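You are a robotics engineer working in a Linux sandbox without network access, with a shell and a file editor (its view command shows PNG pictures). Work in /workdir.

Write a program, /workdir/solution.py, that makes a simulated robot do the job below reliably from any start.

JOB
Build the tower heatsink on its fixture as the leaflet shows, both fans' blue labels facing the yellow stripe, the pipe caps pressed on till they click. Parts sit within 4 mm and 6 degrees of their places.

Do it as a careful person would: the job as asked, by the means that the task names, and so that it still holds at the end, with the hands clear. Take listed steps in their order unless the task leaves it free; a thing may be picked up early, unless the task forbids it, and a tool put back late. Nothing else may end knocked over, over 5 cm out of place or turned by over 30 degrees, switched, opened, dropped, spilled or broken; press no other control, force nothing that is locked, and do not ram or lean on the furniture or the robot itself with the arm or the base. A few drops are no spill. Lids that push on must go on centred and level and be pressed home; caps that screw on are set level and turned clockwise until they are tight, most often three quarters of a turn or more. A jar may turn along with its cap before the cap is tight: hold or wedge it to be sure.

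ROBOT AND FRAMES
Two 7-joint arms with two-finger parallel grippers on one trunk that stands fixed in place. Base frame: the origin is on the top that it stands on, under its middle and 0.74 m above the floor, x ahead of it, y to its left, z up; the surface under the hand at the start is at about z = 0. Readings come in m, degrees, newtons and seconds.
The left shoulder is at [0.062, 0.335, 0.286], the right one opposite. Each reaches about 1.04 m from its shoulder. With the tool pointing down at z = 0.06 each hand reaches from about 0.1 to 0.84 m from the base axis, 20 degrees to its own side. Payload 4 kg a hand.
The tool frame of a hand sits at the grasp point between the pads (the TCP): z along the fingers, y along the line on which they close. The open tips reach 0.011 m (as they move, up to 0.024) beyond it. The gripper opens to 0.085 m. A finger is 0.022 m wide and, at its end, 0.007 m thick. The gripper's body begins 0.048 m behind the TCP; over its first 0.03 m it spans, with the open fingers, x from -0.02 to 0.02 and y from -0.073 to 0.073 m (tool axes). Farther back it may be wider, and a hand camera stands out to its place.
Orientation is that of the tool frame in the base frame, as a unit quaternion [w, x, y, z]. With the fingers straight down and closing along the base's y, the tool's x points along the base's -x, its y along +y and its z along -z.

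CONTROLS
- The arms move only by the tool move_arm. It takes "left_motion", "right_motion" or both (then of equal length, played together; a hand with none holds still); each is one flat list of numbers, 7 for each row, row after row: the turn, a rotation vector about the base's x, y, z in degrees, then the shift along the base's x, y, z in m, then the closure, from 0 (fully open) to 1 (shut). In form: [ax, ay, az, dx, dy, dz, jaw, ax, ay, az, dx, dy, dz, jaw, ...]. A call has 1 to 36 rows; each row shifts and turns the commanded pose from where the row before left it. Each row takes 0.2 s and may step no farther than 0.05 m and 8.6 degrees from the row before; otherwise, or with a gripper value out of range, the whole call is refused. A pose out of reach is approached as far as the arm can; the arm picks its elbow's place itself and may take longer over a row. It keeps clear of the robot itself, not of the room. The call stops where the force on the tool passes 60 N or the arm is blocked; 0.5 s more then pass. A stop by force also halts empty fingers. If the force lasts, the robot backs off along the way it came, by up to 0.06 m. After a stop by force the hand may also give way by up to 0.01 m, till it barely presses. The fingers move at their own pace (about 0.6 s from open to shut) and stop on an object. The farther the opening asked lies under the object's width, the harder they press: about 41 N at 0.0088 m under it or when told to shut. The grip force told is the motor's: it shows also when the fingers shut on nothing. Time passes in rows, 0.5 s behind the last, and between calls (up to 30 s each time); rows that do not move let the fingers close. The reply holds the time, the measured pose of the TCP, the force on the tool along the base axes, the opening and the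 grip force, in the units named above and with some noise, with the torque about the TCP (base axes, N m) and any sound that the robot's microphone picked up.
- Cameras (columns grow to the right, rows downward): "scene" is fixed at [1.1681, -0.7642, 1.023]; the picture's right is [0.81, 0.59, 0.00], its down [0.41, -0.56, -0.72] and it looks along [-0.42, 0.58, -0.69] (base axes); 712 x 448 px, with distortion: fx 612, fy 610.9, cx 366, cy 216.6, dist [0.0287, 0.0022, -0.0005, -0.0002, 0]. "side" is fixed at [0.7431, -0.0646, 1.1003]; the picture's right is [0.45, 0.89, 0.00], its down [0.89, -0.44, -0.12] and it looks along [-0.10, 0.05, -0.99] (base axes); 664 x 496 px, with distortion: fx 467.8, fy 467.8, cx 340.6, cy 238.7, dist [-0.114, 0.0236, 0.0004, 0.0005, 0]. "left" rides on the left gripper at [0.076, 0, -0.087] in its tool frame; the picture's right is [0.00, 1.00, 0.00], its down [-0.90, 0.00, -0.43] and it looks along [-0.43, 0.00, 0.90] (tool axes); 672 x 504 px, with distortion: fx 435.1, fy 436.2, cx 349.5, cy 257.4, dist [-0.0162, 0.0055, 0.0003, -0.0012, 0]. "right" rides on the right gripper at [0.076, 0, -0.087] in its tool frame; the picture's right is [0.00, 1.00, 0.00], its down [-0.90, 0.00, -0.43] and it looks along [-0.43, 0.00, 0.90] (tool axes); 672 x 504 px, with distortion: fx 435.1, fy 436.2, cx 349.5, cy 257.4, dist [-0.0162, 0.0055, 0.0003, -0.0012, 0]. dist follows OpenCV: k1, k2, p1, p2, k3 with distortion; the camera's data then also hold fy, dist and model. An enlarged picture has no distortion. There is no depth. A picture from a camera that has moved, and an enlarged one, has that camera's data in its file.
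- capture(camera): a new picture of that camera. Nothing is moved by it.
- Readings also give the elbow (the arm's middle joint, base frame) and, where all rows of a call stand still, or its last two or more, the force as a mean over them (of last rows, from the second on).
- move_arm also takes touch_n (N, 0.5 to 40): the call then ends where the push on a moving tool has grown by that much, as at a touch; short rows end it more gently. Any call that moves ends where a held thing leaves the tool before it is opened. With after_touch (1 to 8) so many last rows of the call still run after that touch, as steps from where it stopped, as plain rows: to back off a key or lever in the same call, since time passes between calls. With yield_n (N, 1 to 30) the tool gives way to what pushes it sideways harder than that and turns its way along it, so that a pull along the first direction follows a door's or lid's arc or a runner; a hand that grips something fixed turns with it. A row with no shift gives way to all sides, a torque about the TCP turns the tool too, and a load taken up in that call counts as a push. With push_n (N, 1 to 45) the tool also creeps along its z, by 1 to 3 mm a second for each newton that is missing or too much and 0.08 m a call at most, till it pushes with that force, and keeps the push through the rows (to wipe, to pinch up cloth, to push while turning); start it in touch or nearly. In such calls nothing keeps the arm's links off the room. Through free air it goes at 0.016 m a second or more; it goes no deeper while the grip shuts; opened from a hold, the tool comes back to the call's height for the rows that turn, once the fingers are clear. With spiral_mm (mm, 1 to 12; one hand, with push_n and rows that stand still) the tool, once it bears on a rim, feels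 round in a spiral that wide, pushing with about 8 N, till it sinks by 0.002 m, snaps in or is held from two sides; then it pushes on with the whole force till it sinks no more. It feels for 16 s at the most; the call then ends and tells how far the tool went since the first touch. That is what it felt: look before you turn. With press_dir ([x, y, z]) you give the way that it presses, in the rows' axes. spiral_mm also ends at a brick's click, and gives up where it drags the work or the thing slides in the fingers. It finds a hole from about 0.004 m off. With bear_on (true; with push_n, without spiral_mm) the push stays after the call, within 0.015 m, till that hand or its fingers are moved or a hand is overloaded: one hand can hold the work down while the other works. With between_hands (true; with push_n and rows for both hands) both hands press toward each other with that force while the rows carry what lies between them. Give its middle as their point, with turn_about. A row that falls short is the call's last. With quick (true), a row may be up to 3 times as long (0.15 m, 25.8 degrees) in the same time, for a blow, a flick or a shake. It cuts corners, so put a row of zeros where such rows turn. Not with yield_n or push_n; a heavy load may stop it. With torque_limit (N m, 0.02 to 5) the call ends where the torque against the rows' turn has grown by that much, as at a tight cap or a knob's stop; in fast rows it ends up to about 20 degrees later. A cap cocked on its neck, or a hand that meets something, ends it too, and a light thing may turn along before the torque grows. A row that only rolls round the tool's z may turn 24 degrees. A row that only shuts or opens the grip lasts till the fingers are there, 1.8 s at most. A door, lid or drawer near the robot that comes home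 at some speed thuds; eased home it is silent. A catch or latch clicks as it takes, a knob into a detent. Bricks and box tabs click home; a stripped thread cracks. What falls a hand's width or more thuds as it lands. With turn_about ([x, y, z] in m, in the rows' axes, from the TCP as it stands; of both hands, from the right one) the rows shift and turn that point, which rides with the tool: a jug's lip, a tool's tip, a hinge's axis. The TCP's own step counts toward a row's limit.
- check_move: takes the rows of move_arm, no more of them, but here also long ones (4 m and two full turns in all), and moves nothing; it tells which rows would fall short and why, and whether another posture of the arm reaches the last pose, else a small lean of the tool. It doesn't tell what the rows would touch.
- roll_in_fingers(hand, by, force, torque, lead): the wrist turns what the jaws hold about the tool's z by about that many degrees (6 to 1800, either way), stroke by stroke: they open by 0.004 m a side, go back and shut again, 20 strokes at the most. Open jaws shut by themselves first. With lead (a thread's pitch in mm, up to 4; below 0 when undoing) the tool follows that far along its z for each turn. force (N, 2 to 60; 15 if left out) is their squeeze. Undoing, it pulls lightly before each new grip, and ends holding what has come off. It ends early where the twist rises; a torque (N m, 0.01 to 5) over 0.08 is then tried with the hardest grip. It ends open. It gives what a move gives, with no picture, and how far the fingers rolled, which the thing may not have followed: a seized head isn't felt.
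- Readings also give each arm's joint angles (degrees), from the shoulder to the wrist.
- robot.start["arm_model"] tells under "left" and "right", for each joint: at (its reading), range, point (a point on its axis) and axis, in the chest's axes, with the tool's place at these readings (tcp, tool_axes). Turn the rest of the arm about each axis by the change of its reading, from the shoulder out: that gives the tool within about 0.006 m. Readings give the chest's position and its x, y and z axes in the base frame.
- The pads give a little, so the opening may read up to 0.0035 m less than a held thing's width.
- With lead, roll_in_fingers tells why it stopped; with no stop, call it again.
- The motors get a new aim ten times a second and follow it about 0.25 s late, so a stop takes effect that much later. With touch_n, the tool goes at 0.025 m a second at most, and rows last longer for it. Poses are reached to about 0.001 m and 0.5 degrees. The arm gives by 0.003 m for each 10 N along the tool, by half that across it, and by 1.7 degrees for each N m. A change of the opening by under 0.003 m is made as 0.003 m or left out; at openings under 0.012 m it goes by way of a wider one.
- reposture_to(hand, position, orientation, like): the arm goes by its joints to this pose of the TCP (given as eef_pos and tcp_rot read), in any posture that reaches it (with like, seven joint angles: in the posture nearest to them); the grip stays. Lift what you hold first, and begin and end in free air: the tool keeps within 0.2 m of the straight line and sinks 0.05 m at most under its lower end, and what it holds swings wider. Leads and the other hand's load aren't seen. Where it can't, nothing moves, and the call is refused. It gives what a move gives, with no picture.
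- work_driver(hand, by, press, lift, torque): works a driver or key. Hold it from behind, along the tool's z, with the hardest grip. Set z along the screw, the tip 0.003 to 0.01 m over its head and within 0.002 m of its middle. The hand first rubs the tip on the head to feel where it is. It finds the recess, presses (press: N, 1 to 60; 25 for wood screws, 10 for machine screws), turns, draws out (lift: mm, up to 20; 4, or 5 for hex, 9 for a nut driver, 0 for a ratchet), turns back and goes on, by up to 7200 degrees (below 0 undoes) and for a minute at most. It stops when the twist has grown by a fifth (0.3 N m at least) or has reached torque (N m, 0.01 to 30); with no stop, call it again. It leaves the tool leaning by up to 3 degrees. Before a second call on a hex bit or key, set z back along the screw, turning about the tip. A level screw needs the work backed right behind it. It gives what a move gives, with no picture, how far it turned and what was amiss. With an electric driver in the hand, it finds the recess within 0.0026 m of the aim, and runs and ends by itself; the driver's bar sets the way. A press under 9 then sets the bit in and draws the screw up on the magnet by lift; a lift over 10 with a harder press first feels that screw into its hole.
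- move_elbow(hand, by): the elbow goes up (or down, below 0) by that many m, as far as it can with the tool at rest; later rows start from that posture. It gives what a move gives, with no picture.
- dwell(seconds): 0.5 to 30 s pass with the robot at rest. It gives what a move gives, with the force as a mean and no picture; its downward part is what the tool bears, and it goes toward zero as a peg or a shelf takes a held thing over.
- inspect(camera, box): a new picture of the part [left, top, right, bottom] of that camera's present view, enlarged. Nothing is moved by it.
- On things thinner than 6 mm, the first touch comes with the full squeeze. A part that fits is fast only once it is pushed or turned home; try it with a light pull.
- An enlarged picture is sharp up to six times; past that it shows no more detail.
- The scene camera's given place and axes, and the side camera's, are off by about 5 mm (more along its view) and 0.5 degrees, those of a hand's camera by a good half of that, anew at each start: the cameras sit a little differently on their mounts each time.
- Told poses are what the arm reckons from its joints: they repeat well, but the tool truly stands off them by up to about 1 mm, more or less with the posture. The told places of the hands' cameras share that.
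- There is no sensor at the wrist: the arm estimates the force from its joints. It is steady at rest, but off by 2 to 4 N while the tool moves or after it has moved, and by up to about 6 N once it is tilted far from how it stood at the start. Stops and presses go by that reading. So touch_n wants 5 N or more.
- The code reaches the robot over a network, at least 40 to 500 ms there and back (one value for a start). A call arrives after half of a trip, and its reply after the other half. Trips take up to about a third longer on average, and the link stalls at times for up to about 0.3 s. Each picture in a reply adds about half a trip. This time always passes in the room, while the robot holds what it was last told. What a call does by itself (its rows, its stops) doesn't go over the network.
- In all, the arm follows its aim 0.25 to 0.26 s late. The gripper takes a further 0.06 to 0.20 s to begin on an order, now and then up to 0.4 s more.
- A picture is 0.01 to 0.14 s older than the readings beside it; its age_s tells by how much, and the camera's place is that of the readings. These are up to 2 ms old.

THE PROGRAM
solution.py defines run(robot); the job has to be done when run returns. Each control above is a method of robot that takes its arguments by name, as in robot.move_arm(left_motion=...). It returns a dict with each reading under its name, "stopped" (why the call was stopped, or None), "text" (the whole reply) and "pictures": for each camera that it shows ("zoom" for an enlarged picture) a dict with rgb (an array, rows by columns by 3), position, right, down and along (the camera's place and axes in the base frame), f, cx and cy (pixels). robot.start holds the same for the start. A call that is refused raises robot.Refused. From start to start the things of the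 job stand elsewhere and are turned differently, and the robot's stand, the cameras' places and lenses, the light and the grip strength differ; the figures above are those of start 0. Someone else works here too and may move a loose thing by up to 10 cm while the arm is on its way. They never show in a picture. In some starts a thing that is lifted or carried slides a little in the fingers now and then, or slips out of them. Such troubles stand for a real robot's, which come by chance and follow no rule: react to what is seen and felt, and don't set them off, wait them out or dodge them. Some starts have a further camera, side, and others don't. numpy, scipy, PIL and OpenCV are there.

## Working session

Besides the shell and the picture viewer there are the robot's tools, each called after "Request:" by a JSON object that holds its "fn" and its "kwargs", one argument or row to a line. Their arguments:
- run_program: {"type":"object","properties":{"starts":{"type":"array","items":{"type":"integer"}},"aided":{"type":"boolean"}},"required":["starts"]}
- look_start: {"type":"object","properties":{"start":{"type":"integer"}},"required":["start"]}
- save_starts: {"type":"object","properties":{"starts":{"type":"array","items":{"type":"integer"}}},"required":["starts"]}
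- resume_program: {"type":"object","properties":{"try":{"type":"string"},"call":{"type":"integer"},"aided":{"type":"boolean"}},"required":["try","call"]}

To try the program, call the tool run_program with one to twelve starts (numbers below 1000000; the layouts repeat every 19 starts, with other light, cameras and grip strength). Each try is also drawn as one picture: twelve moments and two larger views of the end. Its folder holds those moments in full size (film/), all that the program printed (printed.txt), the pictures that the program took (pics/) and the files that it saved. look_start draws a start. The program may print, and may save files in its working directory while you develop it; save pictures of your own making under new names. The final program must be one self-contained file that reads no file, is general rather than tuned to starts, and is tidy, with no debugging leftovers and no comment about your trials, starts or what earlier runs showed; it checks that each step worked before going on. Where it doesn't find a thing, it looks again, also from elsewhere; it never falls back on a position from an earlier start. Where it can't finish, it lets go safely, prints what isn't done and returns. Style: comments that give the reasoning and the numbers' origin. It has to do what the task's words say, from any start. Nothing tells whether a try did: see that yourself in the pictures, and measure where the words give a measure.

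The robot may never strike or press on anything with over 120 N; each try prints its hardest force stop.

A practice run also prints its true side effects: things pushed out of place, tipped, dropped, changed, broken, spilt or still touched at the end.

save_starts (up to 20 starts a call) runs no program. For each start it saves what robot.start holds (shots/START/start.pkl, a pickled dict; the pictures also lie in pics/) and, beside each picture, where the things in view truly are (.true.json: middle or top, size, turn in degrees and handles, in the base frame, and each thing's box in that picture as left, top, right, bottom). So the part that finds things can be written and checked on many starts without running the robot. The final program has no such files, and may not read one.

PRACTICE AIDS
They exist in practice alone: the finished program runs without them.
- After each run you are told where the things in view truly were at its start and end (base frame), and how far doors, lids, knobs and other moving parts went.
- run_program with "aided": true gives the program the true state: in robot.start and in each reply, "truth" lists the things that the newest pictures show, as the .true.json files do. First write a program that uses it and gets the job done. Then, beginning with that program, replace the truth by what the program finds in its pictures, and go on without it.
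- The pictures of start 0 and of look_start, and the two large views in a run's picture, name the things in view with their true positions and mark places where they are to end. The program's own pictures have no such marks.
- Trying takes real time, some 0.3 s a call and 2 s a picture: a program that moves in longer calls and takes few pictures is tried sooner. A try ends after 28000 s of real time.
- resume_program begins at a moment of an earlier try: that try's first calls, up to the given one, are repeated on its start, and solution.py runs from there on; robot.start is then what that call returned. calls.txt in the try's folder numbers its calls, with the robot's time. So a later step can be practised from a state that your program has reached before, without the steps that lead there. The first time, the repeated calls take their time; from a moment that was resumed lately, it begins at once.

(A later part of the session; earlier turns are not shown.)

```bash
cd /workdir && cat dev/p1_geometry.py dev/p4_parts.py; cat dev/debug.py dev/inject.py
```

```text
import copy
from collections import defaultdict

import numpy as np
from scipy import fft, ndimage, optimize
from scipy.spatial.transform import Rotation

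MM = 0.001
X, Y, Z = np.eye(3)

# ------------------------------------------------------------------ poses
# A pose is a 4 x 4 matrix.  Angles are in degrees and lengths in m, unless marked as mm.

DOWN = np.diag([-1.0, 1.0, -1.0])       # the tool's axes with the fingers straight down


def turn(vector):
    return Rotation.from_rotvec(vector, degrees=True).as_matrix()


def turn_vector(matrix):
    return Rotation.from_matrix(matrix).as_rotvec(degrees=True)


def unit(v):
    return v / np.maximum(np.linalg.norm(v, axis=-1, keepdims=True), 1e-12)


def pose(position=(0, 0, 0), rotation=np.eye(3)):
    T = np.eye(4)
    T[:3, :3], T[:3, 3] = rotation, position
    return T


def flat_pose(position, yaw):
    return pose(position, turn(Z * yaw))


def inverse(T):
    return pose(-T[:3, :3].T @ T[:3, 3], T[:3, :3].T)


def apply(T, points):
    return np.asarray(points, float) @ T[:3, :3].T + T[:3, 3]


def shifted(T, shift):
    return pose(T[:3, 3] + shift, T[:3, :3])


def yaw_of(T):
    return np.degrees(np.arctan2(T[1, 0], T[0, 0]))


def wrap(angle, period=360.0):
    return (angle + period / 2) % period - period / 2


def attitude(yaw, lean=0.0):
    """Fingers down.  The camera is on the side -x at yaw 0, -y at 90, +x at 180 and +y at 270.
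    A lean tips the fingers toward the camera's side; at 25 degrees the camera looks straight down."""
    return turn(Z * yaw) @ DOWN @ turn(Y * lean)


def to_angles(R, middle):
    """A tool attitude as (swing about x, swing about y, yaw).  The yaw is counted within half a turn
    of the middle of the wrist's range, so going straight between two triples never passes its stop."""
    axis = np.cross(-Z, R[:, 2])
    swing = unit(axis) * np.degrees(np.arctan2(np.linalg.norm(axis), -R[2, 2]))
    return np.array([swing[0], swing[1], middle + wrap(yaw_of(turn(-swing) @ R @ DOWN) - middle)])


def from_angles(angles):
    return turn([angles[0], angles[1], 0]) @ attitude(angles[2])


# ------------------------------------------------------------------ the gripper (from its data sheet)

OPEN = 0.085
CAMERA = pose([0.076, 0, -0.0875], turn(Y * -25.5) @ np.array([[0, -1, 0], [1, 0, 0], [0, 0, 1.0]]))


def facing(point, rotation, distance):
    """The tool's pose, in this attitude, at which its camera looks at the point from that far."""
    camera = pose(rotation=rotation) @ CAMERA
    return pose(point - camera[:3, 2] * distance - camera[:3, 3], rotation)


def tip_reach(width):
    """How far the fingertips stand beyond the TCP.  They swing on links 57 mm long, which gives
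    the stated 11 mm when open and 24 mm when shut."""
    across = 0.0376 - (OPEN - width) / 2
    return min(0.024, 0.011 + np.sqrt(0.05715 ** 2 - across ** 2) - 0.043)


def finger_boxes(width):
    """Boxes (low corner, high corner; tool frame) round the pads and the links behind them."""
    tip, half = tip_reach(width), width / 2
    boxes = []
    for low, high in (([-0.0118, half - 0.001, tip - 0.039], [0.0118, half + 0.015, tip + 0.001]),
                      ([-0.016, half, tip - 0.06], [0.016, half + 0.035, tip - 0.037]),
                      ([-0.021, 0, -0.1], [0.021, 0.073, -0.048])):
        boxes += [(low, high), ([low[0], -high[1], low[2]], [high[0], -low[1], high[2]])]
    return np.array(boxes)


def hand_balls(width):
    """Balls (centre in the tool's frame, radius) round the knuckles, the palm, the wrist and the camera."""
    return np.array([[0, s * (width / 2 + 0.018), -0.035, 0.02] for s in (-1, 1)]
                    + [[0, s * 0.03, -0.065, 0.03] for s in (-1, 1)]
                    + [[0, 0, -0.11, 0.045], [0, 0, -0.17, 0.05], [0, 0, -0.25, 0.06], [0.076, 0, -0.1, 0.033]])


# ------------------------------------------------------------------ the parts
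# A part's frame has its origin in the middle of its top, y along its row of holes and z up; a
# fan's x points out of its label.  The sizes (mm) were measured on the parts.

HOLES = (33, 11, -11, -33)
MAT = 0.006             # the top of the two mats that the parts are laid out on
RAILS = 0.014           # the top of the two rails that hold the thin bracket off its mat


def holes(radius=4.4):
    return [ring([0, y, 0], radius) for y in HOLES]


def pipe_tip(eye):
    return [ring([0, 0, 0], 1.05, 16)] + (flanks(eye, (-7, 4), (-0.5, 1.5), 0.8) or [arc(eye, -7, 4, -1, 32)])


def standing_pipe(eye):
    """Its foot is left out, being sunk in the rack or the base."""
    return joined(pipe_tip(eye) + flanks(eye, (-90, 4), (-8, 4), 5))


def whole_pipe(eye):
    return joined(pipe_tip(eye) + flanks(eye, (-149, 4), (-8, 4), 5) + [arc(eye, -151, 3.9, 1, 40)])


def pipe_side(eye):
    """A lying pipe, as far as it looks copper: its rim mirrors the ground."""
    tip = joined(flanks(eye, (-7, 3.7), (-0.3, 1.4), 0.8) + [arc(eye, 0.2, 1, 1, 12)])[:2]
    return joined([tip, *flanks(eye, (-149, 3.7), (-8, 3.7), 5), arc(eye, -152, 3.5, 1, 40)])


CAP_TOP = list(zip(*(np.split(v, 4) for v in ring([0, 0, 0], 6.55, 40))))        # its side mirrors the ground


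def whole_cap(eye):
    return joined(CAP_TOP + [arc(eye, -21, 7.7, 1, 32)])


def cap_side(eye):
    """A lying cap.  Its closed end is chamfered, and the other one shows the bore."""
    top = ring([0, 0, 0], 6.55, 40) if eye[2] > 0.03 else arc(eye, 0, 6.55, 1, 40)
    bore = [ring([0, 0, -21], 4.3, 24), arc(eye, -21, 7.7, -1, 40)] if eye[2] < -0.05 else []
    return joined(flanks(eye, (-20, 7.8), (-2, 7.8), 1.5) + [top, arc(eye, -2, 7.8, 1, 40), arc(eye, -21, 7.7, 1, 40)] + bore)


def on_face(side, y, z, radius, count):
    """A circle on one of a fan's two faces."""
    points, tangents = (v[:, [2, 0, 1]] for v in ring([y, z, side * 12.5], radius, count))
    return points, tangents


FAN_TOP = ([segment([s * 12.5, -33, 0], [s * 12.5, 33, 0]) for s in (-1, 1)]
           + [segment([-11, s * 39.8, -4.3], [11, s * 39.8, -4.3], 1.5) for s in (-1, 1)])


def fan_outline(eye):
    if abs(eye[0]) < 0.03:
        return joined(FAN_TOP)
    side = np.sign(eye[0])
    return joined(FAN_TOP + [segment([side * 12.5, s * 40, -8], [side * 12.5, s * 40, -68]) for s in (-1, 1)]
                  + [on_face(side, 0, -40, 15, 32)] + [on_face(side, s * 34.6, -5.4, 2.2, 8) for s in (-1, 1)])


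def is_blue(colour):
    r, g, b = np.moveaxis(colour, -1, 0)
    return (b > 1.6 * r) & (b > 1.25 * g)


def shows_label(view, fan):
    """Whether the face on the fan's +x side is the one with the label.  That is blue all over,
    while the hub on the other face has only a blue ring."""
    spots = np.concatenate([on_face(1, 0, -40, radius, 12)[0] for radius in (2, 4, 6, 8, 10)])
    return is_blue(view.colour(view.project(apply(fan, spots)))).mean() > 0.8


def copper(colours):
    """0 to 1: how much redder than blue a colour is.  All else on the bench is grey, green or blue."""
    r, g, b = np.moveaxis(colours, -1, 0)
    return np.clip(4 * np.minimum(r - b, 2 * (r - 0.8 * g)) / (r + b + 20), 0, 1)


class Grip:
    """A way to hold a part.  width: the part between the pads; spare: further opening to get round
    it; depth: fingertips below its frame; offset: fingertips from its middle toward the hand's own
    end; short: how much sooner they may touch the ground (all mm); lean: of the hand toward that end
    (degrees).  An interim grip only serves to set the part down where it can be taken better."""

    def __init__(self, width, spare, depth, offset=0, lean=0, short=None, interim=False):
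        self.width, self.opening, self.depth, self.offset = (v * MM for v in (width, width + spare, depth, offset))
        self.short = (short or max(1.5, 0.3 * depth)) * MM
        self.lean, self.interim = lean, interim

    def tool(self, yaw):
        """The tool's pose in the part's frame."""
        R = attitude(yaw, self.lean)
        tips = turn(Z * yaw) @ X * self.offset - Z * self.depth
        return pose(tips - R[:, 2] * tip_reach(self.width), R)


class Kind:
    """A sort of part, standing upright.
    half: half its size in x and y; height: from its foot to its top (mm);
    seat: its top above the fixture's top once it is built in (the lowest one of its sort; mm);
    sure: the least support and weakest line at which a fit counts as this part;
    rim, bores: its edges; the pipes hide the bores once it is built in;
    outline, in_hand: outlines to use instead while it stands loose and while it is held;
    shade: a test of its top's colour, given the picture's middle grey and that of the ground round it;
    stray: how far it may be from where a picture from high above puts it, as `slack` in Fit."""

    def __init__(self, name, half, height, seat, grips, sure, rim=(), bores=(), outline=None, in_hand=None,
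                 shade=None, stray=(7, 7, 12, 8, 12, 4)):
        self.name, self.grips, self.sure, self.shade, self.stray = name, grips, sure, shade, np.array(stray)
        self.outline = outline or fixed_outline([*rim, *bores])
        self.held_outline = in_hand or self.outline
        self.rim_outline = fixed_outline(rim) if rim else outline
        self.half, self.height, self.seat = np.array(half) * MM, height * MM, seat * MM
        self.round = half[0] == half[1] < 10
        self.standing, self.lying, self.upright = self, None, np.eye(4)

    def on_its_side(self, upright, half, height, grips, sure, outline=None, **more):
        """The same part fallen over.  That frame has z up and y toward the part's top end; `upright`
        is the origin (mm) and spin (degrees) of the part's own frame in it."""
        upright = pose(np.array(upright[:3]) * MM, turn(X * -90) @ turn(Z * upright[3]))
        self.lying = Kind(self.name, half, height, 0, grips, sure, outline=outline and laid(outline, upright), **more)
        self.lying.standing, self.lying.upright = self, upright
        return self.lying

    def looks_right(self, view, T):
        spots = np.array([[x, y, 0] for x in (-0.6, 0.6) for y in (-0.55, 0, 0.55)]) * [*self.half, 0]
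        spots[:, 0] = np.clip(spots[:, 0], -0.01, 0.01)
        around = view.colour_at(T, ring([0, 0, 0], 1.35 * self.half[1] / MM)[0]).mean(1)
        top = np.median(view.colour_at(T, spots), 0)
        return self.shade is None or self.shade(top, view.grey, np.percentile(around, 60))

    def matches(self, fit):
        return fit.support >= self.sure[0] and fit.weakest >= self.sure[1]


# The pipes stand up to 128 mm above a part's seat, but the palm is only 71 mm behind the fingertips.
# So the low parts are held near one end with the hand leaning outward, which lets it take them all
# the way down.  The depths keep the pads' lower corners off what lies beneath.  Further grips are
# for when a neighbour is in a finger's way, or the bracket has left its rails.
UPRIGHT = (6, 6, 12, 0, 0, 0)
BASE = Kind("base block", (19, 42), 24, 24, [Grip(38, 16, 15), Grip(38, 8, 10, 22), Grip(38, 8, 10, -22)], (0.7, 0.3),
            sides(19, 42), holes(4.1), shade=lambda top, grey, _: top[0] > 1.1 * top[2] or top.min() > 1.2 * grey)
PIPE = Kind("heat pipe", (4, 4), 152, 156, [Grip(8, 20, 36)], (0.6, 0.3),
            outline=standing_pipe, in_hand=whole_pipe, stray=UPRIGHT)
BRACKET = Kind("spring bracket", (19, 64), 3, 27,
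               [Grip(38, 14, 3, 44, 38), Grip(38, 14, 3.5, short=2, interim=True)], (0.6, 0.2),
               sides(19, 64, corner=10) + [ring([0, y, 11], 4.7) for y in (-58, 58)], holes())
CRADLE = Kind("fan cradle", (52, 52), 27, 54, [Grip(44, 10, 2.5, 21, 35)], (0.62, 0.0),
              sides(22, 52)[:2] + sides(22, 52, corner=3)[2:]
              + [segment([s * 52, -44, 2], [s * 52, 44, 2], 4) for s in (-1, 1)], holes(),
              shade=lambda top, grey, _: top.mean() < 1.15 * grey and not is_blue(top))
FIN = Kind("fin pack", (22, 52), 14, 70, [Grip(44, 10, 7.5, 36, 22), Grip(44, 10, 8, interim=True)], (0.7, 0.3),
           sides(22, 52), holes(4.3), shade=lambda top, grey, _: top.mean() > 0.95 * grey and not is_blue(top))
FAN = Kind("fan", (12.5, 40), 80, 124, [Grip(80, 5, 25)], (0.55, 0.0), FAN_TOP, outline=fan_outline,
           shade=lambda top, grey, _: top.mean() < 1.4 * grey and not is_blue(top))
COVER = Kind("top cover", (52, 52), 18, 138, [Grip(36, 16, 6)], (0.7, 0.3), sides(18, 50, corner=8), holes(),
             shade=lambda top, *_: is_blue(top))
CAP = Kind("pipe cap", (8, 8), 21, 159, [Grip(15.6, 14, 14)], (0.8, 0.6), CAP_TOP, in_hand=whole_cap,
           shade=lambda top, _, around: top.mean() > 1.08 * around, stray=UPRIGHT)

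# What has fallen over is taken with the hand leaning toward its top end.  Once the part is turned
# upright, the hand then points a little downward, clear of the bench and with its camera on top.
LYING_PIPE = PIPE.on_its_side(
    (0, 76, 0, 0), (4, 76), 4,
    [Grip(8, 16, 2.6, -16, -15, 3)] + [Grip(8, 16, 5, offset, short=3, interim=True) for offset in (0, 45)],
    (0.54, 0.5), pipe_side, rim=sides(3.7, 74)[:2], stray=(6, 18, 12, 9, 0, 3))
LYING_CAP = CAP.on_its_side(
    (0, 10.5, 0, 0), (7.8, 10.5), 7.8, [Grip(15.6, 12, 2.5, -3.5, -20, 2), Grip(15.6, 12, 5, short=3, interim=True)],
    (0.7, 0.4), cap_side, rim=sides(7.8, 10.5), shade=CAP.shade, stray=(6, 6, 10, 4, 0, 10))
LYING_FAN = FAN.on_its_side(
    (0, 40, -12.5, -90), (40, 40), 25, [Grip(80, 5, 16, -15, -20, interim=True)], (0.6, 0.2),
    rim=sides(40, 40, corner=6) + [ring([0, 0, 0], 15, 32)],
    bores=[ring([x, y, 0], 2.2, 8) for x in (-34.6, 34.6) for y in (-34.6, 34.6)], stray=(7, 7, 10, 10, 10, 4))

HALF_TURN = flat_pose([0, 0, 0], 180)
SOFT = (3.0, 2.0, 1.7)      # reaches for the soft edges of a lying pipe's colour


# ------------------------------------------------------------------ finding parts

def pipe_candidates(view):
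    """Places where a copper streak rises from the bench as a standing pipe would."""
    points, _, seen = view.plan(MAT, 2 * MM)
    redness = ndimage.gaussian_filter(copper(view.rgb), 1.5)
    score = np.zeros(seen.shape)
    heights = np.arange(0.036, 0.152, 0.008)
    for z in heights:
        pixels = view.project(points + z * Z)
        score += ndimage.map_coordinates(redness, [pixels[..., 1], pixels[..., 0]], order=1) / len(heights)
    peaks = np.argwhere((score == ndimage.maximum_filter(score, 15)) & (score > 0.5))
    return [pose(points[cell] + PIPE.height * Z) for cell in sorted(map(tuple, peaks), key=lambda c: -score[c])]


def fit_near(kind, view, guess, span, outline=None):
    """Fits a part within `span` mm of the guess, at about its height and slant."""
    outline, frame = outline or kind.outline, pose(guess[:3, 3])
    if kind.round:          # their edges are small and close together, so the search has to be fine
        near = ranked([view], outline, variations(guess, frame, x=(span, 0.4), y=(span, 0.4)), 0.3 * MM)[0]
        return Fit([view], outline, near, [3, 3, 0, 0, 0, 0], reaches=(0.7, 0.5))
    if kind is LYING_PIPE:
        return Fit([view.only_copper()], kind.rim_outline, guess, [2, 0, 0, 0, 0, 2], guess, SOFT)
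    near = ranked([view], outline, variations(guess, frame, x=(span, 1), y=(span, 1), rz=(span / 2, 1)))[0]
    return Fit([view], outline, near, [3, 3, 1.5, 0.3, 0.3, 3])


def distinct(poses, apart):
    kept = []
    for T in poses:
        if all(np.linalg.norm(T[:2, 3] - other[:2, 3]) > apart for other in kept):
            kept.append(T)
    return kept


def find_standing(kind, view):
    """Upright parts of this kind in a picture from high above, best first: the poses of those that
    fit well, and of those that fit only in part, as one does that is askew."""
    if kind is PIPE:
        guesses = pipe_candidates(view)
    else:
        z = kind.height + (RAILS if kind is BRACKET else MAT)
        guesses = scan(view, kind.outline, z, [0] if kind.round else np.arange(0, 180, 3), 0.25)
    guesses = [T for T in guesses[:60] if kind.looks_right(view, T)]
    fits = sorted((fit_near(kind, view, T, 4) for T in guesses[:12]), key=lambda fit: -fit.support - 0.3 * fit.weakest)
    for fit in fits[:6]: log("survey", kind.name, six(fit.pose), quality(fit))  # dev
    good = distinct([fit.pose for fit in fits if fit.support > 0.62], 1.8 * kind.half[0])
    return good, distinct(good + [fit.pose for fit in fits if fit.support > 0.38], 1.8 * kind.half[0])[len(good):]


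def find_lying(kind, view):
    """Likely poses of parts that have fallen over, best first."""
    if kind is LYING_PIPE:
        view, axis = view.only_copper(), segment([0, -82, 0], [0, 82, 0])[0]
        guesses = scan(view, kind.rim_outline, MAT + kind.height, np.arange(0, 180, 1.5), 0.15)[:30]
        guesses = [slid for T in guesses for slid in variations(T, T, y=(60, 4))]       # its flanks do not fix it lengthwise
        shares = [np.average(view.colour_at(T, axis)[:, 0] > 25, weights=0.2 - np.abs(axis[:, 1])) for T in guesses]
        return distinct([guesses[k] for k in np.argsort(shares)[::-1] if shares[k] > 0.55], 0.075)
    guesses = scan(view, kind.rim_outline, MAT + kind.height, np.arange(0, 180, 3), 0.25)
    return distinct([T for T in guesses[:60] if kind.looks_right(view, T)], 1.8 * kind.half[0])


def fit_askew(kind, views, guess):
    """Fits a part that has come to rest near the guess, maybe at another height or on a slant.
    It takes pictures from several sides, for one alone tells little of either."""
    reaches = (1.2, 0.7, 0.5) if kind.half[0] < 0.01 else (3.0, 2.0, 1.0, 0.5)
    if kind is LYING_PIPE:
        views, reaches = [view.only_copper() for view in views], SOFT
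    starts = [home_in(views, kind.outline, guess, kind.stray)]
    if kind in (LYING_PIPE, LYING_CAP):         # either end may be the top
        starts.append(home_in(views, kind.outline, starts[0] @ HALF_TURN, kind.stray * [0.3, 0.7, 0.3, 0.3, 0, 0.3]))
    fits = [Fit(views, kind.outline, T, np.minimum(kind.stray, 5), T, reaches) for T in starts]
    log("ends", [quality(f) for f in fits])  # dev
    return max(fits, key=lambda fit: fit.support)


def way_out(views, pipe):
    """The shift that draws a lying pipe out from under the rim of the cradle or the cover, if it lies there."""
    axis = np.arange(-0.07, 0.071, 0.005)[:, None] * Y
    bare = np.median([view.only_copper().colour_at(pipe, axis)[:, 0] for view in views], 0) > 25
    hidden = 0.005 * (bare.argmax() - bare[::-1].argmax())
    return pipe[:3, 1] * (hidden + 0.025 * np.sign(hidden)) * (abs(hidden) > 0.007)


import pickle
from PIL import Image, ImageDraw
np.set_printoptions(suppress=True, precision=2, linewidth=200)
_N = [0]; _S = []
def six(T): return np.round(np.concatenate([T[:3, 3] * 1e3, turn_vector(T[:3, :3])]), 1)
def quality(f): return f"q {f.support:.2f}/{f.weakest:.2f}"
def log(*a):
    a = list(a)
    if a and isinstance(a[-1], Job):
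        j = a.pop(); _S.append(dict(time=a[-1], mounts={h.name: h.mount.tolist() for h in j.tower}, tower={h.name: T.tolist() for h, T in j.tower.items()}, active=j.active.name))
        pickle.dump(_S, open("state.pkl", "wb"))
    if a and isinstance(a[-1], Fit):
        fit, kind, view = a.pop(), a.pop(), a.pop()
        I = Image.fromarray((255 * (view.rgb / 255) ** 0.8).astype(np.uint8)); D = ImageDraw.Draw(I)
        P = apply(fit.pose, fit.outline(apply(inverse(fit.pose), view.eye))[0])
        for (u, v), s in zip(view.project(P), view.sees(P)): D.rectangle([u - .5, v - .5, u + .5, v + .5], fill=(255, 0, 0) if s else (255, 255, 0))
        I.save(f"o{_N[0]:03d}_{a[0]}.jpg", quality=88); a.append(f"#{_N[0]}")
    with open("log.txt", "a") as f: print(*a, file=f)
def log_move(h, options):
    r = h.reply
    extra = [l[:260] for l in r["text"].split("\n") if not l.startswith(("left_", "right_", "time", "chest", "left joints", "right joints"))]
    with open("log.txt", "a") as f:
        print("      mv", h.name[0], r["time"], h.reading("eef_pos") * 1e3, "d", np.round((h.pose[:3, 3] - h.aim[:3, 3]) * 1e3, 1), "F", h.reading("force"), "w", round(h.width * 1e3, 1),
              "q", np.round(h.reading("joint angles")).astype(int), options or "", extra or "", file=f)
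def log_picture(h, p):
    _N[0] += 1
    pickle.dump(dict(p, tcp=h.pose[:3, 3], mount=h.mount, width=h.width), open(f"v{_N[0]:03d}.pkl", "wb"))

def drop(job, hand, place, share):
    load, kind = hand.load, hand.load.kind
    target = shifted(job.seat(kind, hand, place), Z * 0.1) @ inverse(load.held)
    level = CROSSING + load.hang
    here = hand.pose
    a, b = shifted(here, Z * (level - here[2, 3])), shifted(target, Z * (level - target[2, 3]))
    rows = hand._rows(here, a, None) + hand._rows(a, b, None)
    k = int(share * len(rows))
    rows = rows[:k + 4][:36]
    jaw = 1 - min(OPEN, load.grip.width + 0.012) / OPEN
    motion = [float(v) for i, row in enumerate(rows) for v in (*row, 1.0 if i < k else jaw)]
    hand.reply = hand.robot.move_arm(**{f"{hand.name}_motion": motion})
    hand.load = None; hand.aim = hand.pose
    log("DROP", kind.name, round(share, 2), "from", six(load.origin)[:3], "at", six(hand.pose)[:3], hand.reply["text"].partition("heard:")[2][:20])
    raise Setback("dropped on purpose")

def run(robot):
    job = Job(robot); job.prepare()
    rng = np.random.default_rng(int(abs(robot.start["left_eef_pos"][0]) * 1e4) + SEED)
    plan = {k: rng.uniform(*PLAN[k]) for k in PLAN}
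    put = Job.put
    def put2(self, hand, place):
        if self.done in plan:
            drop(self, hand, place, plan.pop(self.done))
        put(self, hand, place)
    Job.put = put2
    for kind, *place in STEPS[:LAST]:
        log("----", kind.name, place, job.active.reply["time"], job)
        try:
            job.build(kind, np.array(place) * MM)
        except Trouble as t:
            log("FAILED", t); print("FAILED", job.done, t); job.clear_away(job.active)
        job.done += 1
    job.clear_away(job.active); job.active.park()
```

```bash
cd /workdir && cat dev/p2_vision.py dev/p3_fixture.py
```

```text
# ------------------------------------------------------------------ pictures

class View:
    """A picture of a hand's camera, taken with the TCP at `tcp`.  `mount` corrects where the camera
    sits on the hand; `width` is the gripper's opening, which tells what the fingers hide."""

    def __init__(self, picture, tcp, mount, width):
        # The camera's axes come with one more decimal than the tool's quaternion.
        axes = np.stack([picture["right"], picture["down"], picture["along"]], 1)
        self.tool = pose(tcp, Rotation.from_matrix(axes).as_matrix() @ CAMERA[:3, :3].T)
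        self.pose = self.tool @ CAMERA @ mount
        self.width = width
        self.rgb = np.asarray(picture["rgb"], np.float32)
        self.grey = np.median(self.rgb)
        self.size = np.array(self.rgb.shape[1::-1])
        self.focal = np.array([picture["f"], picture.get("fy", picture["f"])])
        self.centre = np.array([picture["cx"], picture["cy"]])
        self.dist = picture.get("dist")

    @property
    def eye(self):
        return self.pose[:3, 3]

    def _distort(self, q):
        if self.dist is None:
            return q
        k1, k2, p1, p2, k3 = self.dist
        x, y = q[..., 0], q[..., 1]
        r2 = np.minimum(x * x + y * y, 4.0)
        gain = 1 + r2 * (k1 + r2 * (k2 + r2 * k3))
        return np.stack([x * gain + 2 * p1 * x * y + p2 * (r2 + 2 * x * x),
                         y * gain + p1 * (r2 + 2 * y * y) + 2 * p2 * x * y], -1)

    def project(self, points):
        local = (points - self.eye) @ self.pose[:3, :3]
        return self._distort(local[..., :2] / np.maximum(local[..., 2:], 1e-3)) * self.focal + self.centre

    def rays(self, pixels):
        seen = (np.asarray(pixels, float) - self.centre) / self.focal
        q = seen
        for _ in range(5):
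            q = q + seen - self._distort(q)
        return unit(np.concatenate([q, np.ones_like(q[..., :1])], -1) @ self.pose[:3, :3].T)

    def at_height(self, pixels, z):
        rays = self.rays(pixels)
        return self.eye + rays * ((z - self.eye[2]) / rays[..., 2:])

    def pixel_size(self, points):
        return np.maximum((points - self.eye) @ self.pose[:3, 2], 1e-3) / self.focal[0]

    def sees(self, points):
        """Which points lie in the picture and not behind this hand's fingers."""
        pixels = self.project(points)
        free = np.all((pixels > 2) & (pixels < self.size - 3), -1)
        to_tool = inverse(self.tool)
        eye = apply(to_tool, self.eye)
        way = apply(to_tool, points) - eye + 1e-9
        for low, high in finger_boxes(self.width):
            a, b = (low - eye) / way, (high - eye) / way
            enter, leave = np.minimum(a, b).max(-1), np.maximum(a, b).min(-1)
            free &= ~((enter < leave) & (enter < 0.995))
        return free

    def colour(self, pixels):
        where = [pixels[..., 1], pixels[..., 0]]
        return np.stack([ndimage.map_coordinates(self.rgb[..., c], where, order=1, mode="nearest")
                         for c in range(3)], -1)

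    def colour_at(self, T, points):
        return self.colour(self.project(apply(T, points)))

    def only_copper(self):
        """The picture with copper light and all else black.  Nothing else on the bench is redder than
        grey, so the reddest of what is not plainly copper tells the camera's colour cast."""
        red, green, blue = np.moveaxis(ndimage.gaussian_filter(self.rgb, (1, 1, 0)) + 10, -1, 0)
        cast = max(1.0, np.percentile((red / green)[red < 1.28 * green], 90))
        redness = red / cast - green - 0.2 * np.maximum(green - blue, 0)        # the last term drops the yellow stripe
        redness = ndimage.grey_closing(redness, int(0.006 * self.focal[0] / self.eye[2]) | 1)      # fills highlights
        view = copy.copy(self)
        view.rgb = np.repeat(np.clip(6 * redness, 0, 100)[..., None], 3, -1)
        return view

    def plan(self, z, step):
        """The picture as a map of the level plane at height z: points, colours, what is in sight."""
        corners = self.at_height(self.size * np.array([[0, 0], [0, 1], [1, 0], [1, 1]]), z)[:, :2]
        low = np.maximum(corners.min(0), self.eye[:2] - 0.45)
        high = np.minimum(corners.max(0), self.eye[:2] + 0.45)
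        xs, ys = np.meshgrid(*[np.arange(a, b, step) for a, b in zip(low, high)], indexing="ij")
        points = np.stack([xs, ys, np.full_like(xs, z)], -1)
        return points, self.colour(self.project(points)), self.sees(points)


def edge_field(image, blur):
    """Edges as complex numbers: the angle is twice that of the gradient (counted from the first
    image axis), so light-dark and dark-light are alike; the size runs up to 1 for any clear edge,
    so that black parts count as much as shiny ones."""
    a = ndimage.gaussian_filter(image, (blur, blur, 0), order=(1, 0, 0)) * blur
    b = ndimage.gaussian_filter(image, (blur, blur, 0), order=(0, 1, 0)) * blur
    power = (a * a + b * b).sum(-1)
    floor = max(4 * np.median(power), 0.02 * np.percentile(power, 90), 2.0)
    field = ((a + 1j * b) ** 2).sum(-1) / (power + floor)
    return field * np.sqrt((power + 1e-6) / (ndimage.maximum_filter(power, 2 * int(1.5 * blur) + 1) + 1e-6))


def image_normals(view, points, tangents):
    pixels = view.project(points)
    along = unit(view.project(points + 1e-4 * tangents) - pixels)
    return pixels, along[..., ::-1] * [1, -1]


def scan(view, outline, z, yaws, least, step=1.25 * MM):
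    """Level poses at height z, best first, at which the outline lies on edges of the picture."""
    points, image, seen = view.plan(z, step)
    field = edge_field(image, 1.0) * ndimage.binary_erosion(seen, iterations=2)
    model, tangents, _ = outline(np.array([0, 0, 1.0]))
    model, tangents = (v[np.abs(model[:, 2]) < 1.5 * MM] for v in (model, tangents))
    size = [fft.next_fast_len(n + int(0.12 / step)) for n in seen.shape]
    spectrum = fft.fft2(field.astype(np.complex64), size)
    best, best_yaw = np.full(seen.shape, -1.0), np.zeros(seen.shape)
    for yaw in yaws:
        R = turn(Z * yaw)
        cells, t = np.round((model @ R.T)[:, :2] / step).astype(int), tangents @ R.T
        stamp = np.zeros(size, np.complex64)
        np.add.at(stamp, tuple(cells.T), -(t[:, 0] + 1j * t[:, 1]) ** 2 / len(t))
        score = fft.ifft2(spectrum * np.conj(fft.fft2(stamp))).real[:seen.shape[0], :seen.shape[1]]
        best_yaw[score > best] = yaw
        best = np.maximum(best, score)
    peaks = np.argwhere((best == ndimage.maximum_filter(best, 11)) & (best > least))
    peaks = sorted(map(tuple, peaks), key=lambda cell: -best[cell])
    return [flat_pose(points[cell], best_yaw[cell]) for cell in peaks]


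def ranked(views, outline, poses, blur=0.7 * MM):
    """Many poses near each other, in the order of how well their outline lies on edges of the
    pictures.  Each line counts alike, as it is the short ones that fix a long part lengthwise."""
    middle = len(poses) // 2
    scores = 1e-6 * (np.arange(len(poses)) == middle)
    for view in views:
        model, tangents, line = outline(apply(inverse(poses[middle]), view.eye))
        placed = apply(poses[middle], model)
        keep = np.flatnonzero(view.sees(placed))
        if len(keep) < 8:
            continue
        keep = keep[::1 + len(keep) // 160]
        model, tangents, line = model[keep], tangents[keep], line[keep]
        weight = 1 / np.maximum(np.bincount(line)[line], 5)
        field = edge_field(view.rgb, max(1.0, blur / np.median(view.pixel_size(placed))))
        for first in range(0, len(poses), 2000):
            chunk = poses[first:first + 2000]
            turned = chunk[:, :3, :3].transpose(0, 2, 1)
            pixels, normals = image_normals(view, model @ turned + chunk[:, None, :3, 3], tangents @ turned)
            cells = np.clip(np.round(pixels).astype(int), 0, view.size - 1)
            wanted = (normals[..., 1] - 1j * normals[..., 0]) ** 2
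            scores[first:first + 2000] += (field[cells[..., 1], cells[..., 0]] * wanted).real @ weight
    return poses[np.argsort(-scores)]


def moves(rows):
    """Poses from rows of x, y, z (mm) and turns about them (degrees)."""
    poses = np.tile(np.eye(4), (len(rows), 1, 1))
    poses[:, :3, :3], poses[:, :3, 3] = turn(rows[:, 3:]), rows[:, :3] * MM
    return poses


def variations(T, frame, **spans):
    """Poses round T.  spans: x, y, z (mm) and rx, ry, rz (degrees) as (half range, step), meant in
    the axes and about the origin of `frame`."""
    axes = [np.arange(-spans[k][0], spans[k][0] + 1e-6, spans[k][1]) if k in spans else [0.0]
            for k in ("x", "y", "z", "rx", "ry", "rz")]
    return frame @ moves(np.stack(np.meshgrid(*axes, indexing="ij"), -1).reshape(-1, 6)) @ inverse(frame) @ T


def home_in(views, outline, guess, stray):
    """A search in all six freedoms, too many for a grid: poses are strewn round the guess, then ever
    closer round the best ones, while the pictures are blurred less and less."""
    chance, best = np.random.default_rng(0), guess[None]
    for share, blur in ((1, 2.5), (0.4, 2.0), (0.25, 1.4), (0.12, 1.0), (0.06, 0.7)):
        poses = best[np.arange(3000) % len(best)] @ moves(chance.normal(size=(3000, 6)) * stray * share)
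        poses[1500] = best[0]
        best = ranked(views, outline, poses, blur * MM)[:40]
    return best[0]


def nearest_edges(view, points, tangents, reach):
    """Looks across each model edge, up to `reach` to both sides, for the edge in the picture.
    Gives where it is (pixels), the direction across it, and whether there is a clear one."""
    pixels, normals = image_normals(view, points, tangents)
    span = np.maximum(reach / view.pixel_size(points), 2.0)[:, None]
    offsets = np.arange(-np.ceil(span.max()) - 3, np.ceil(span.max()) + 3.1, 0.5)
    line = pixels[:, None] + offsets[:, None] * normals[:, None]
    sideways = (normals[:, ::-1] * [1, -1])[:, None]
    profile = sum(view.colour(line + k * sideways) for k in (-1, 0, 1)) / 3
    # Blur acts on the light, not on its gamma-coded value; left coded, bright faces seem too large.
    light = (profile / 255) ** 2.2
    profile = 255 / 2.2 * light / (light.mean((1, 2), keepdims=True) + 1e-4) ** (1.2 / 2.2)
    slope = np.linalg.norm(ndimage.gaussian_filter1d(profile, 1.6, axis=1, order=1), axis=-1) * 2
    peak = (slope >= np.roll(slope, 1, 1)) & (slope >= np.roll(slope, -1, 1)) & (np.abs(offsets) <= span)
    merit = peak * np.sqrt(slope) * (1 - 0.6 * (offsets / span) ** 2)
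    at, rows = np.clip(merit.argmax(1), 1, len(offsets) - 2), np.arange(len(points))
    before, top, after = slope[rows, at - 1], slope[rows, at], slope[rows, at + 1]
    fine = np.clip(0.5 * (after - before) / np.maximum(2 * top - before - after, 1e-6), -1, 1)
    clear = (merit.max(1) > 0) & (top > 3.0)        # grain alone gives slopes of 1 to 2 grey levels a pixel
    return pixels + (offsets[at] + 0.5 * fine)[:, None] * normals, normals, clear


class Fit:
    """An outline drawn onto the edges of one or more pictures.

    slack: how far the pose may stray from the guess (standard deviations: x, y, z in mm, then turns
    about them in degrees), in the axes of `frame`; 0 holds that freedom fixed.
    Results: pose; support, the share of the outline in sight that lies on edges, each line or ring
    counting alike; weakest, the same for the second worst line alone (a part of another length, or
    one that is mistaken by a hole, misses at two lines at least)."""

    def __init__(self, views, outline, guess, slack, frame=None, reaches=(2.0, 1.0, 0.5)):
        self.views, self.outline, self.pose = views, outline, guess
        self.support = self.weakest = 0.0
        frame = pose(guess[:3, 3]) if frame is None else frame
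        for reach in reaches:
            if not self._match(reach * MM):
                return
            self._solve(guess, frame, np.asarray(slack, float), reach)
        if self._match(reaches[-1] * MM):
            hit = self.clear & (np.abs(self._errors(self.pose)) < self.limit)
            shares = sorted(hit[self.line == n].mean() for n in set(self.line) if np.sum(self.line == n) > 3)
            if len(shares) >= 2 * len(views):
                self.support, self.weakest = np.mean(shares), shares[2 * len(views) - 1]

    def _match(self, reach):
        self.matches, marks = [], []
        for number, view in enumerate(self.views):
            model, tangents, line = self.outline(apply(inverse(self.pose), view.eye))
            seen = view.sees(apply(self.pose, model))
            if seen.sum() < 8:
                return False
            points = apply(self.pose, model[seen])
            pixels, normals, clear = nearest_edges(view, points, tangents[seen] @ self.pose[:3, :3].T, reach)
            self.matches.append((view, model[seen], pixels, normals))
            limit = np.maximum(0.6 * reach, 0.9 * view.pixel_size(points)) / MM
            marks.append((line[seen] + 100 * number, clear, limit))
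        self.line, self.clear, self.limit = map(np.concatenate, zip(*marks))
        return True

    def _errors(self, T):
        """How far each point lies from its edge, in mm at the part's distance."""
        errors = []
        for view, model, pixels, normals in self.matches:
            points = apply(T, model)
            errors.append(((view.project(points) - pixels) * normals).sum(-1) * view.pixel_size(points) / MM)
        return np.concatenate(errors)

    def _solve(self, guess, frame, slack, reach):
        def placed(v):
            return frame @ pose(v[:3] * MM, turn(v[3:])) @ inverse(frame) @ guess

        so_far = inverse(frame) @ self.pose @ inverse(guess) @ frame
        v = np.concatenate([so_far[:3, 3] / MM, turn_vector(so_far[:3, :3])])
        free = np.flatnonzero(slack)
        noise = 0.5         # mm a point: far more than its scatter, since neighbours share their errors
        for _ in range(5):
            e = self._errors(placed(v))
            J = np.stack([(self._errors(placed(v + 0.01 * np.eye(6)[k])) - e) / 0.01 for k in free], 1)
            weight = self.clear / (1 + (e / (0.25 * reach)) ** 2) ** 2 / noise ** 2
            v[free] -= np.linalg.solve(J.T @ (J * weight[:, None]) + np.diag(slack[free] ** -2),
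                                       J.T @ (weight * e) + v[free] / slack[free] ** 2)
        self.pose = placed(v)


# ------------------------------------------------------------------ outlines
# An outline gives, for an eye in the part's frame, points on its visible edges, their tangents and
# the number of the line that each belongs to.  The helpers' arguments are in mm.

def segment(a, b, spacing=2.5):
    a, b = np.array(a, float), np.array(b, float)
    shares = np.linspace(0, 1, max(2, int(np.linalg.norm(b - a) / spacing) + 1))[:, None]
    return (a + shares * (b - a)) * MM, np.tile(unit(b - a), (len(shares), 1))


def ring(centre, radius, count=24):
    angle = np.arange(count) * 2 * np.pi / count
    outward = np.stack([np.cos(angle), np.sin(angle), 0 * angle], 1)
    return (np.array(centre) + radius * outward) * MM, np.cross(Z, outward)


def sides(half_x, half_y, z=0.0, corner=1.5):
    """The four straight sides of a level rectangle, without its corners."""
    x, y = half_x - corner, half_y - corner
    return ([segment([s * half_x, -y, z], [s * half_x, y, z]) for s in (-1, 1)]
            + [segment([-x, s * half_y, z], [x, s * half_y, z]) for s in (-1, 1)])


def joined(pieces):
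    points, tangents = zip(*pieces)
    return np.concatenate(points), np.concatenate(tangents), np.repeat(range(len(points)), [len(p) for p in points])


def fixed_outline(pieces):
    edges = joined(pieces)
    return lambda eye: edges


def laid(outline, upright):
    """The outline in another frame, in which the part's own frame has the pose `upright`."""
    def edges(eye):
        points, tangents, line = outline(apply(inverse(upright), eye))
        return apply(upright, points), tangents @ upright[:3, :3].T, line
    return edges


def flanks(eye, low, high, spacing=2.5):
    """The two lines along which the eye grazes a cylinder or cone on the z axis; low and high are
    its ends as (z, radius)."""
    eye = eye / MM
    away, bearing = np.hypot(eye[0], eye[1]), np.arctan2(eye[1], eye[0])
    at_eye = low[1] + (high[1] - low[1]) * (eye[2] - low[0]) / (high[0] - low[0])
    if abs(at_eye) >= away:
        return []
    lines = []
    for angle in bearing + np.array([-1, 1]) * np.arccos(at_eye / away):
        outward = np.array([np.cos(angle), np.sin(angle), 0])
        lines.append(segment(low[1] * outward + low[0] * Z, high[1] * outward + high[0] * Z, spacing))
    return lines


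def arc(eye, z, radius, toward, count=24):
    """The half of a rim that is turned toward the eye (toward = 1) or away from it (-1)."""
    points, tangents = ring([0, 0, z], radius, count)
    keep = toward * (unit(points[:, :2]) @ unit(eye[:2] + 1e-9)) > 0.2
    return points[keep], tangents[keep]


# ------------------------------------------------------------------ the fixture

FIXTURE_TOP = 0.018
FIXTURE = fixed_outline(sides(69.3, 79.3) + [segment([57.3, -75, 0], [57.3, 75, 0])] * 2)
STRIPE = segment([63, -70, 0], [63, 70, 0], 10)[0]
SOCKETS = np.array([[x * 25.3, y * 31.5, 6.0] for x in (-1, 1) for y in (-1, 1)]) * MM


def find_fixture(view):
    """The fixture's pose to a few mm: the middle of its top, x toward the yellow stripe."""
    for guess in scan(view, FIXTURE, FIXTURE_TOP, np.arange(0, 180, 2), 0.2)[:5]:
        for T in (guess, guess @ flat_pose([0, 0, 0], 180)):
            r, g, b = np.median(view.colour(view.project(apply(T, STRIPE))), 0)
            if b < 0.7 * min(r, g) and r > 0.8 * g:
                return Fit([view], FIXTURE, T, [5, 5, 0, 0, 0, 3], reaches=(4.0, 2.0)).pose
    return None


def find_sockets(view, guess):
    """The dark hex sockets of the four locator screws, as pixels; None unless all four are clear."""
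    radius = 0.85 * MM / view.pixel_size(guess[:3, 3])
    grey = view.rgb.mean(-1)
    darkness = ndimage.gaussian_filter(ndimage.grey_closing(grey, size=int(3 * radius) | 1) - grey, radius / 2)
    poses = variations(guess, guess, x=(9, 0.5), y=(9, 0.5), z=(6, 3), rz=(2, 0.5))
    points = SOCKETS @ poses[:, :3, :3].transpose(0, 2, 1) + poses[:, None, :3, 3]
    pixels = view.project(points)
    found = ndimage.map_coordinates(darkness, [pixels[..., 1], pixels[..., 0]], order=1)
    best = np.argmax(np.log(found + 1).sum(1))
    if found[best].min() < 8 or not view.sees(points[best]).all():
        return None
    centres = []
    for centre in pixels[best]:
        for _ in range(4):
            near = np.round(centre) + np.mgrid[-12:13, -12:13].reshape(2, -1).T
            level, away = view.colour(near).mean(-1), np.linalg.norm(near - centre, axis=1) / radius
            dark, light = level[away < 1.7].min(), np.median(level[(away > 1.7) & (away < 2.3)])
            weight = np.maximum(0.3 * dark + 0.7 * light - level, 0) * (away < 1.7) + 1e-9
            centre = weight @ near / weight.sum()
        centres.append(centre)
    return np.array(centres)


def calibrate(sightings, guess):
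    """Where the camera truly sits on the hand, from the sockets as seen in several postures.
    Gives that correction, the fixture's pose as this arm reckons it, and the misfit in mm."""
    def unknowns(v):
        return pose(v[:3] * MM, turn(v[3:6])), guess @ flat_pose(v[6:9] * MM, v[9])

    def misfit(v):
        mount, fixture = unknowns(v)
        points, errors = apply(fixture, SOCKETS), []
        for view, pixels in sightings:
            view.pose = view.tool @ CAMERA @ mount
            errors.append((view.project(points) - pixels) * view.pixel_size(points)[:, None] / MM)
        return np.ravel(errors)

    # Sockets are seen to 0.15 mm; the mount is good to 3 mm and 0.4 degrees, the height to 1 mm.
    spread = np.array([3, 3, 3, 0.4, 0.4, 0.4, 20, 20, 1, 5])
    v = optimize.least_squares(lambda v: np.concatenate([misfit(v) / 0.15, v / spread]), np.zeros(10), loss="soft_l1", f_scale=2).x
    return (*unknowns(v), np.sqrt(np.mean(misfit(v) ** 2)))
```

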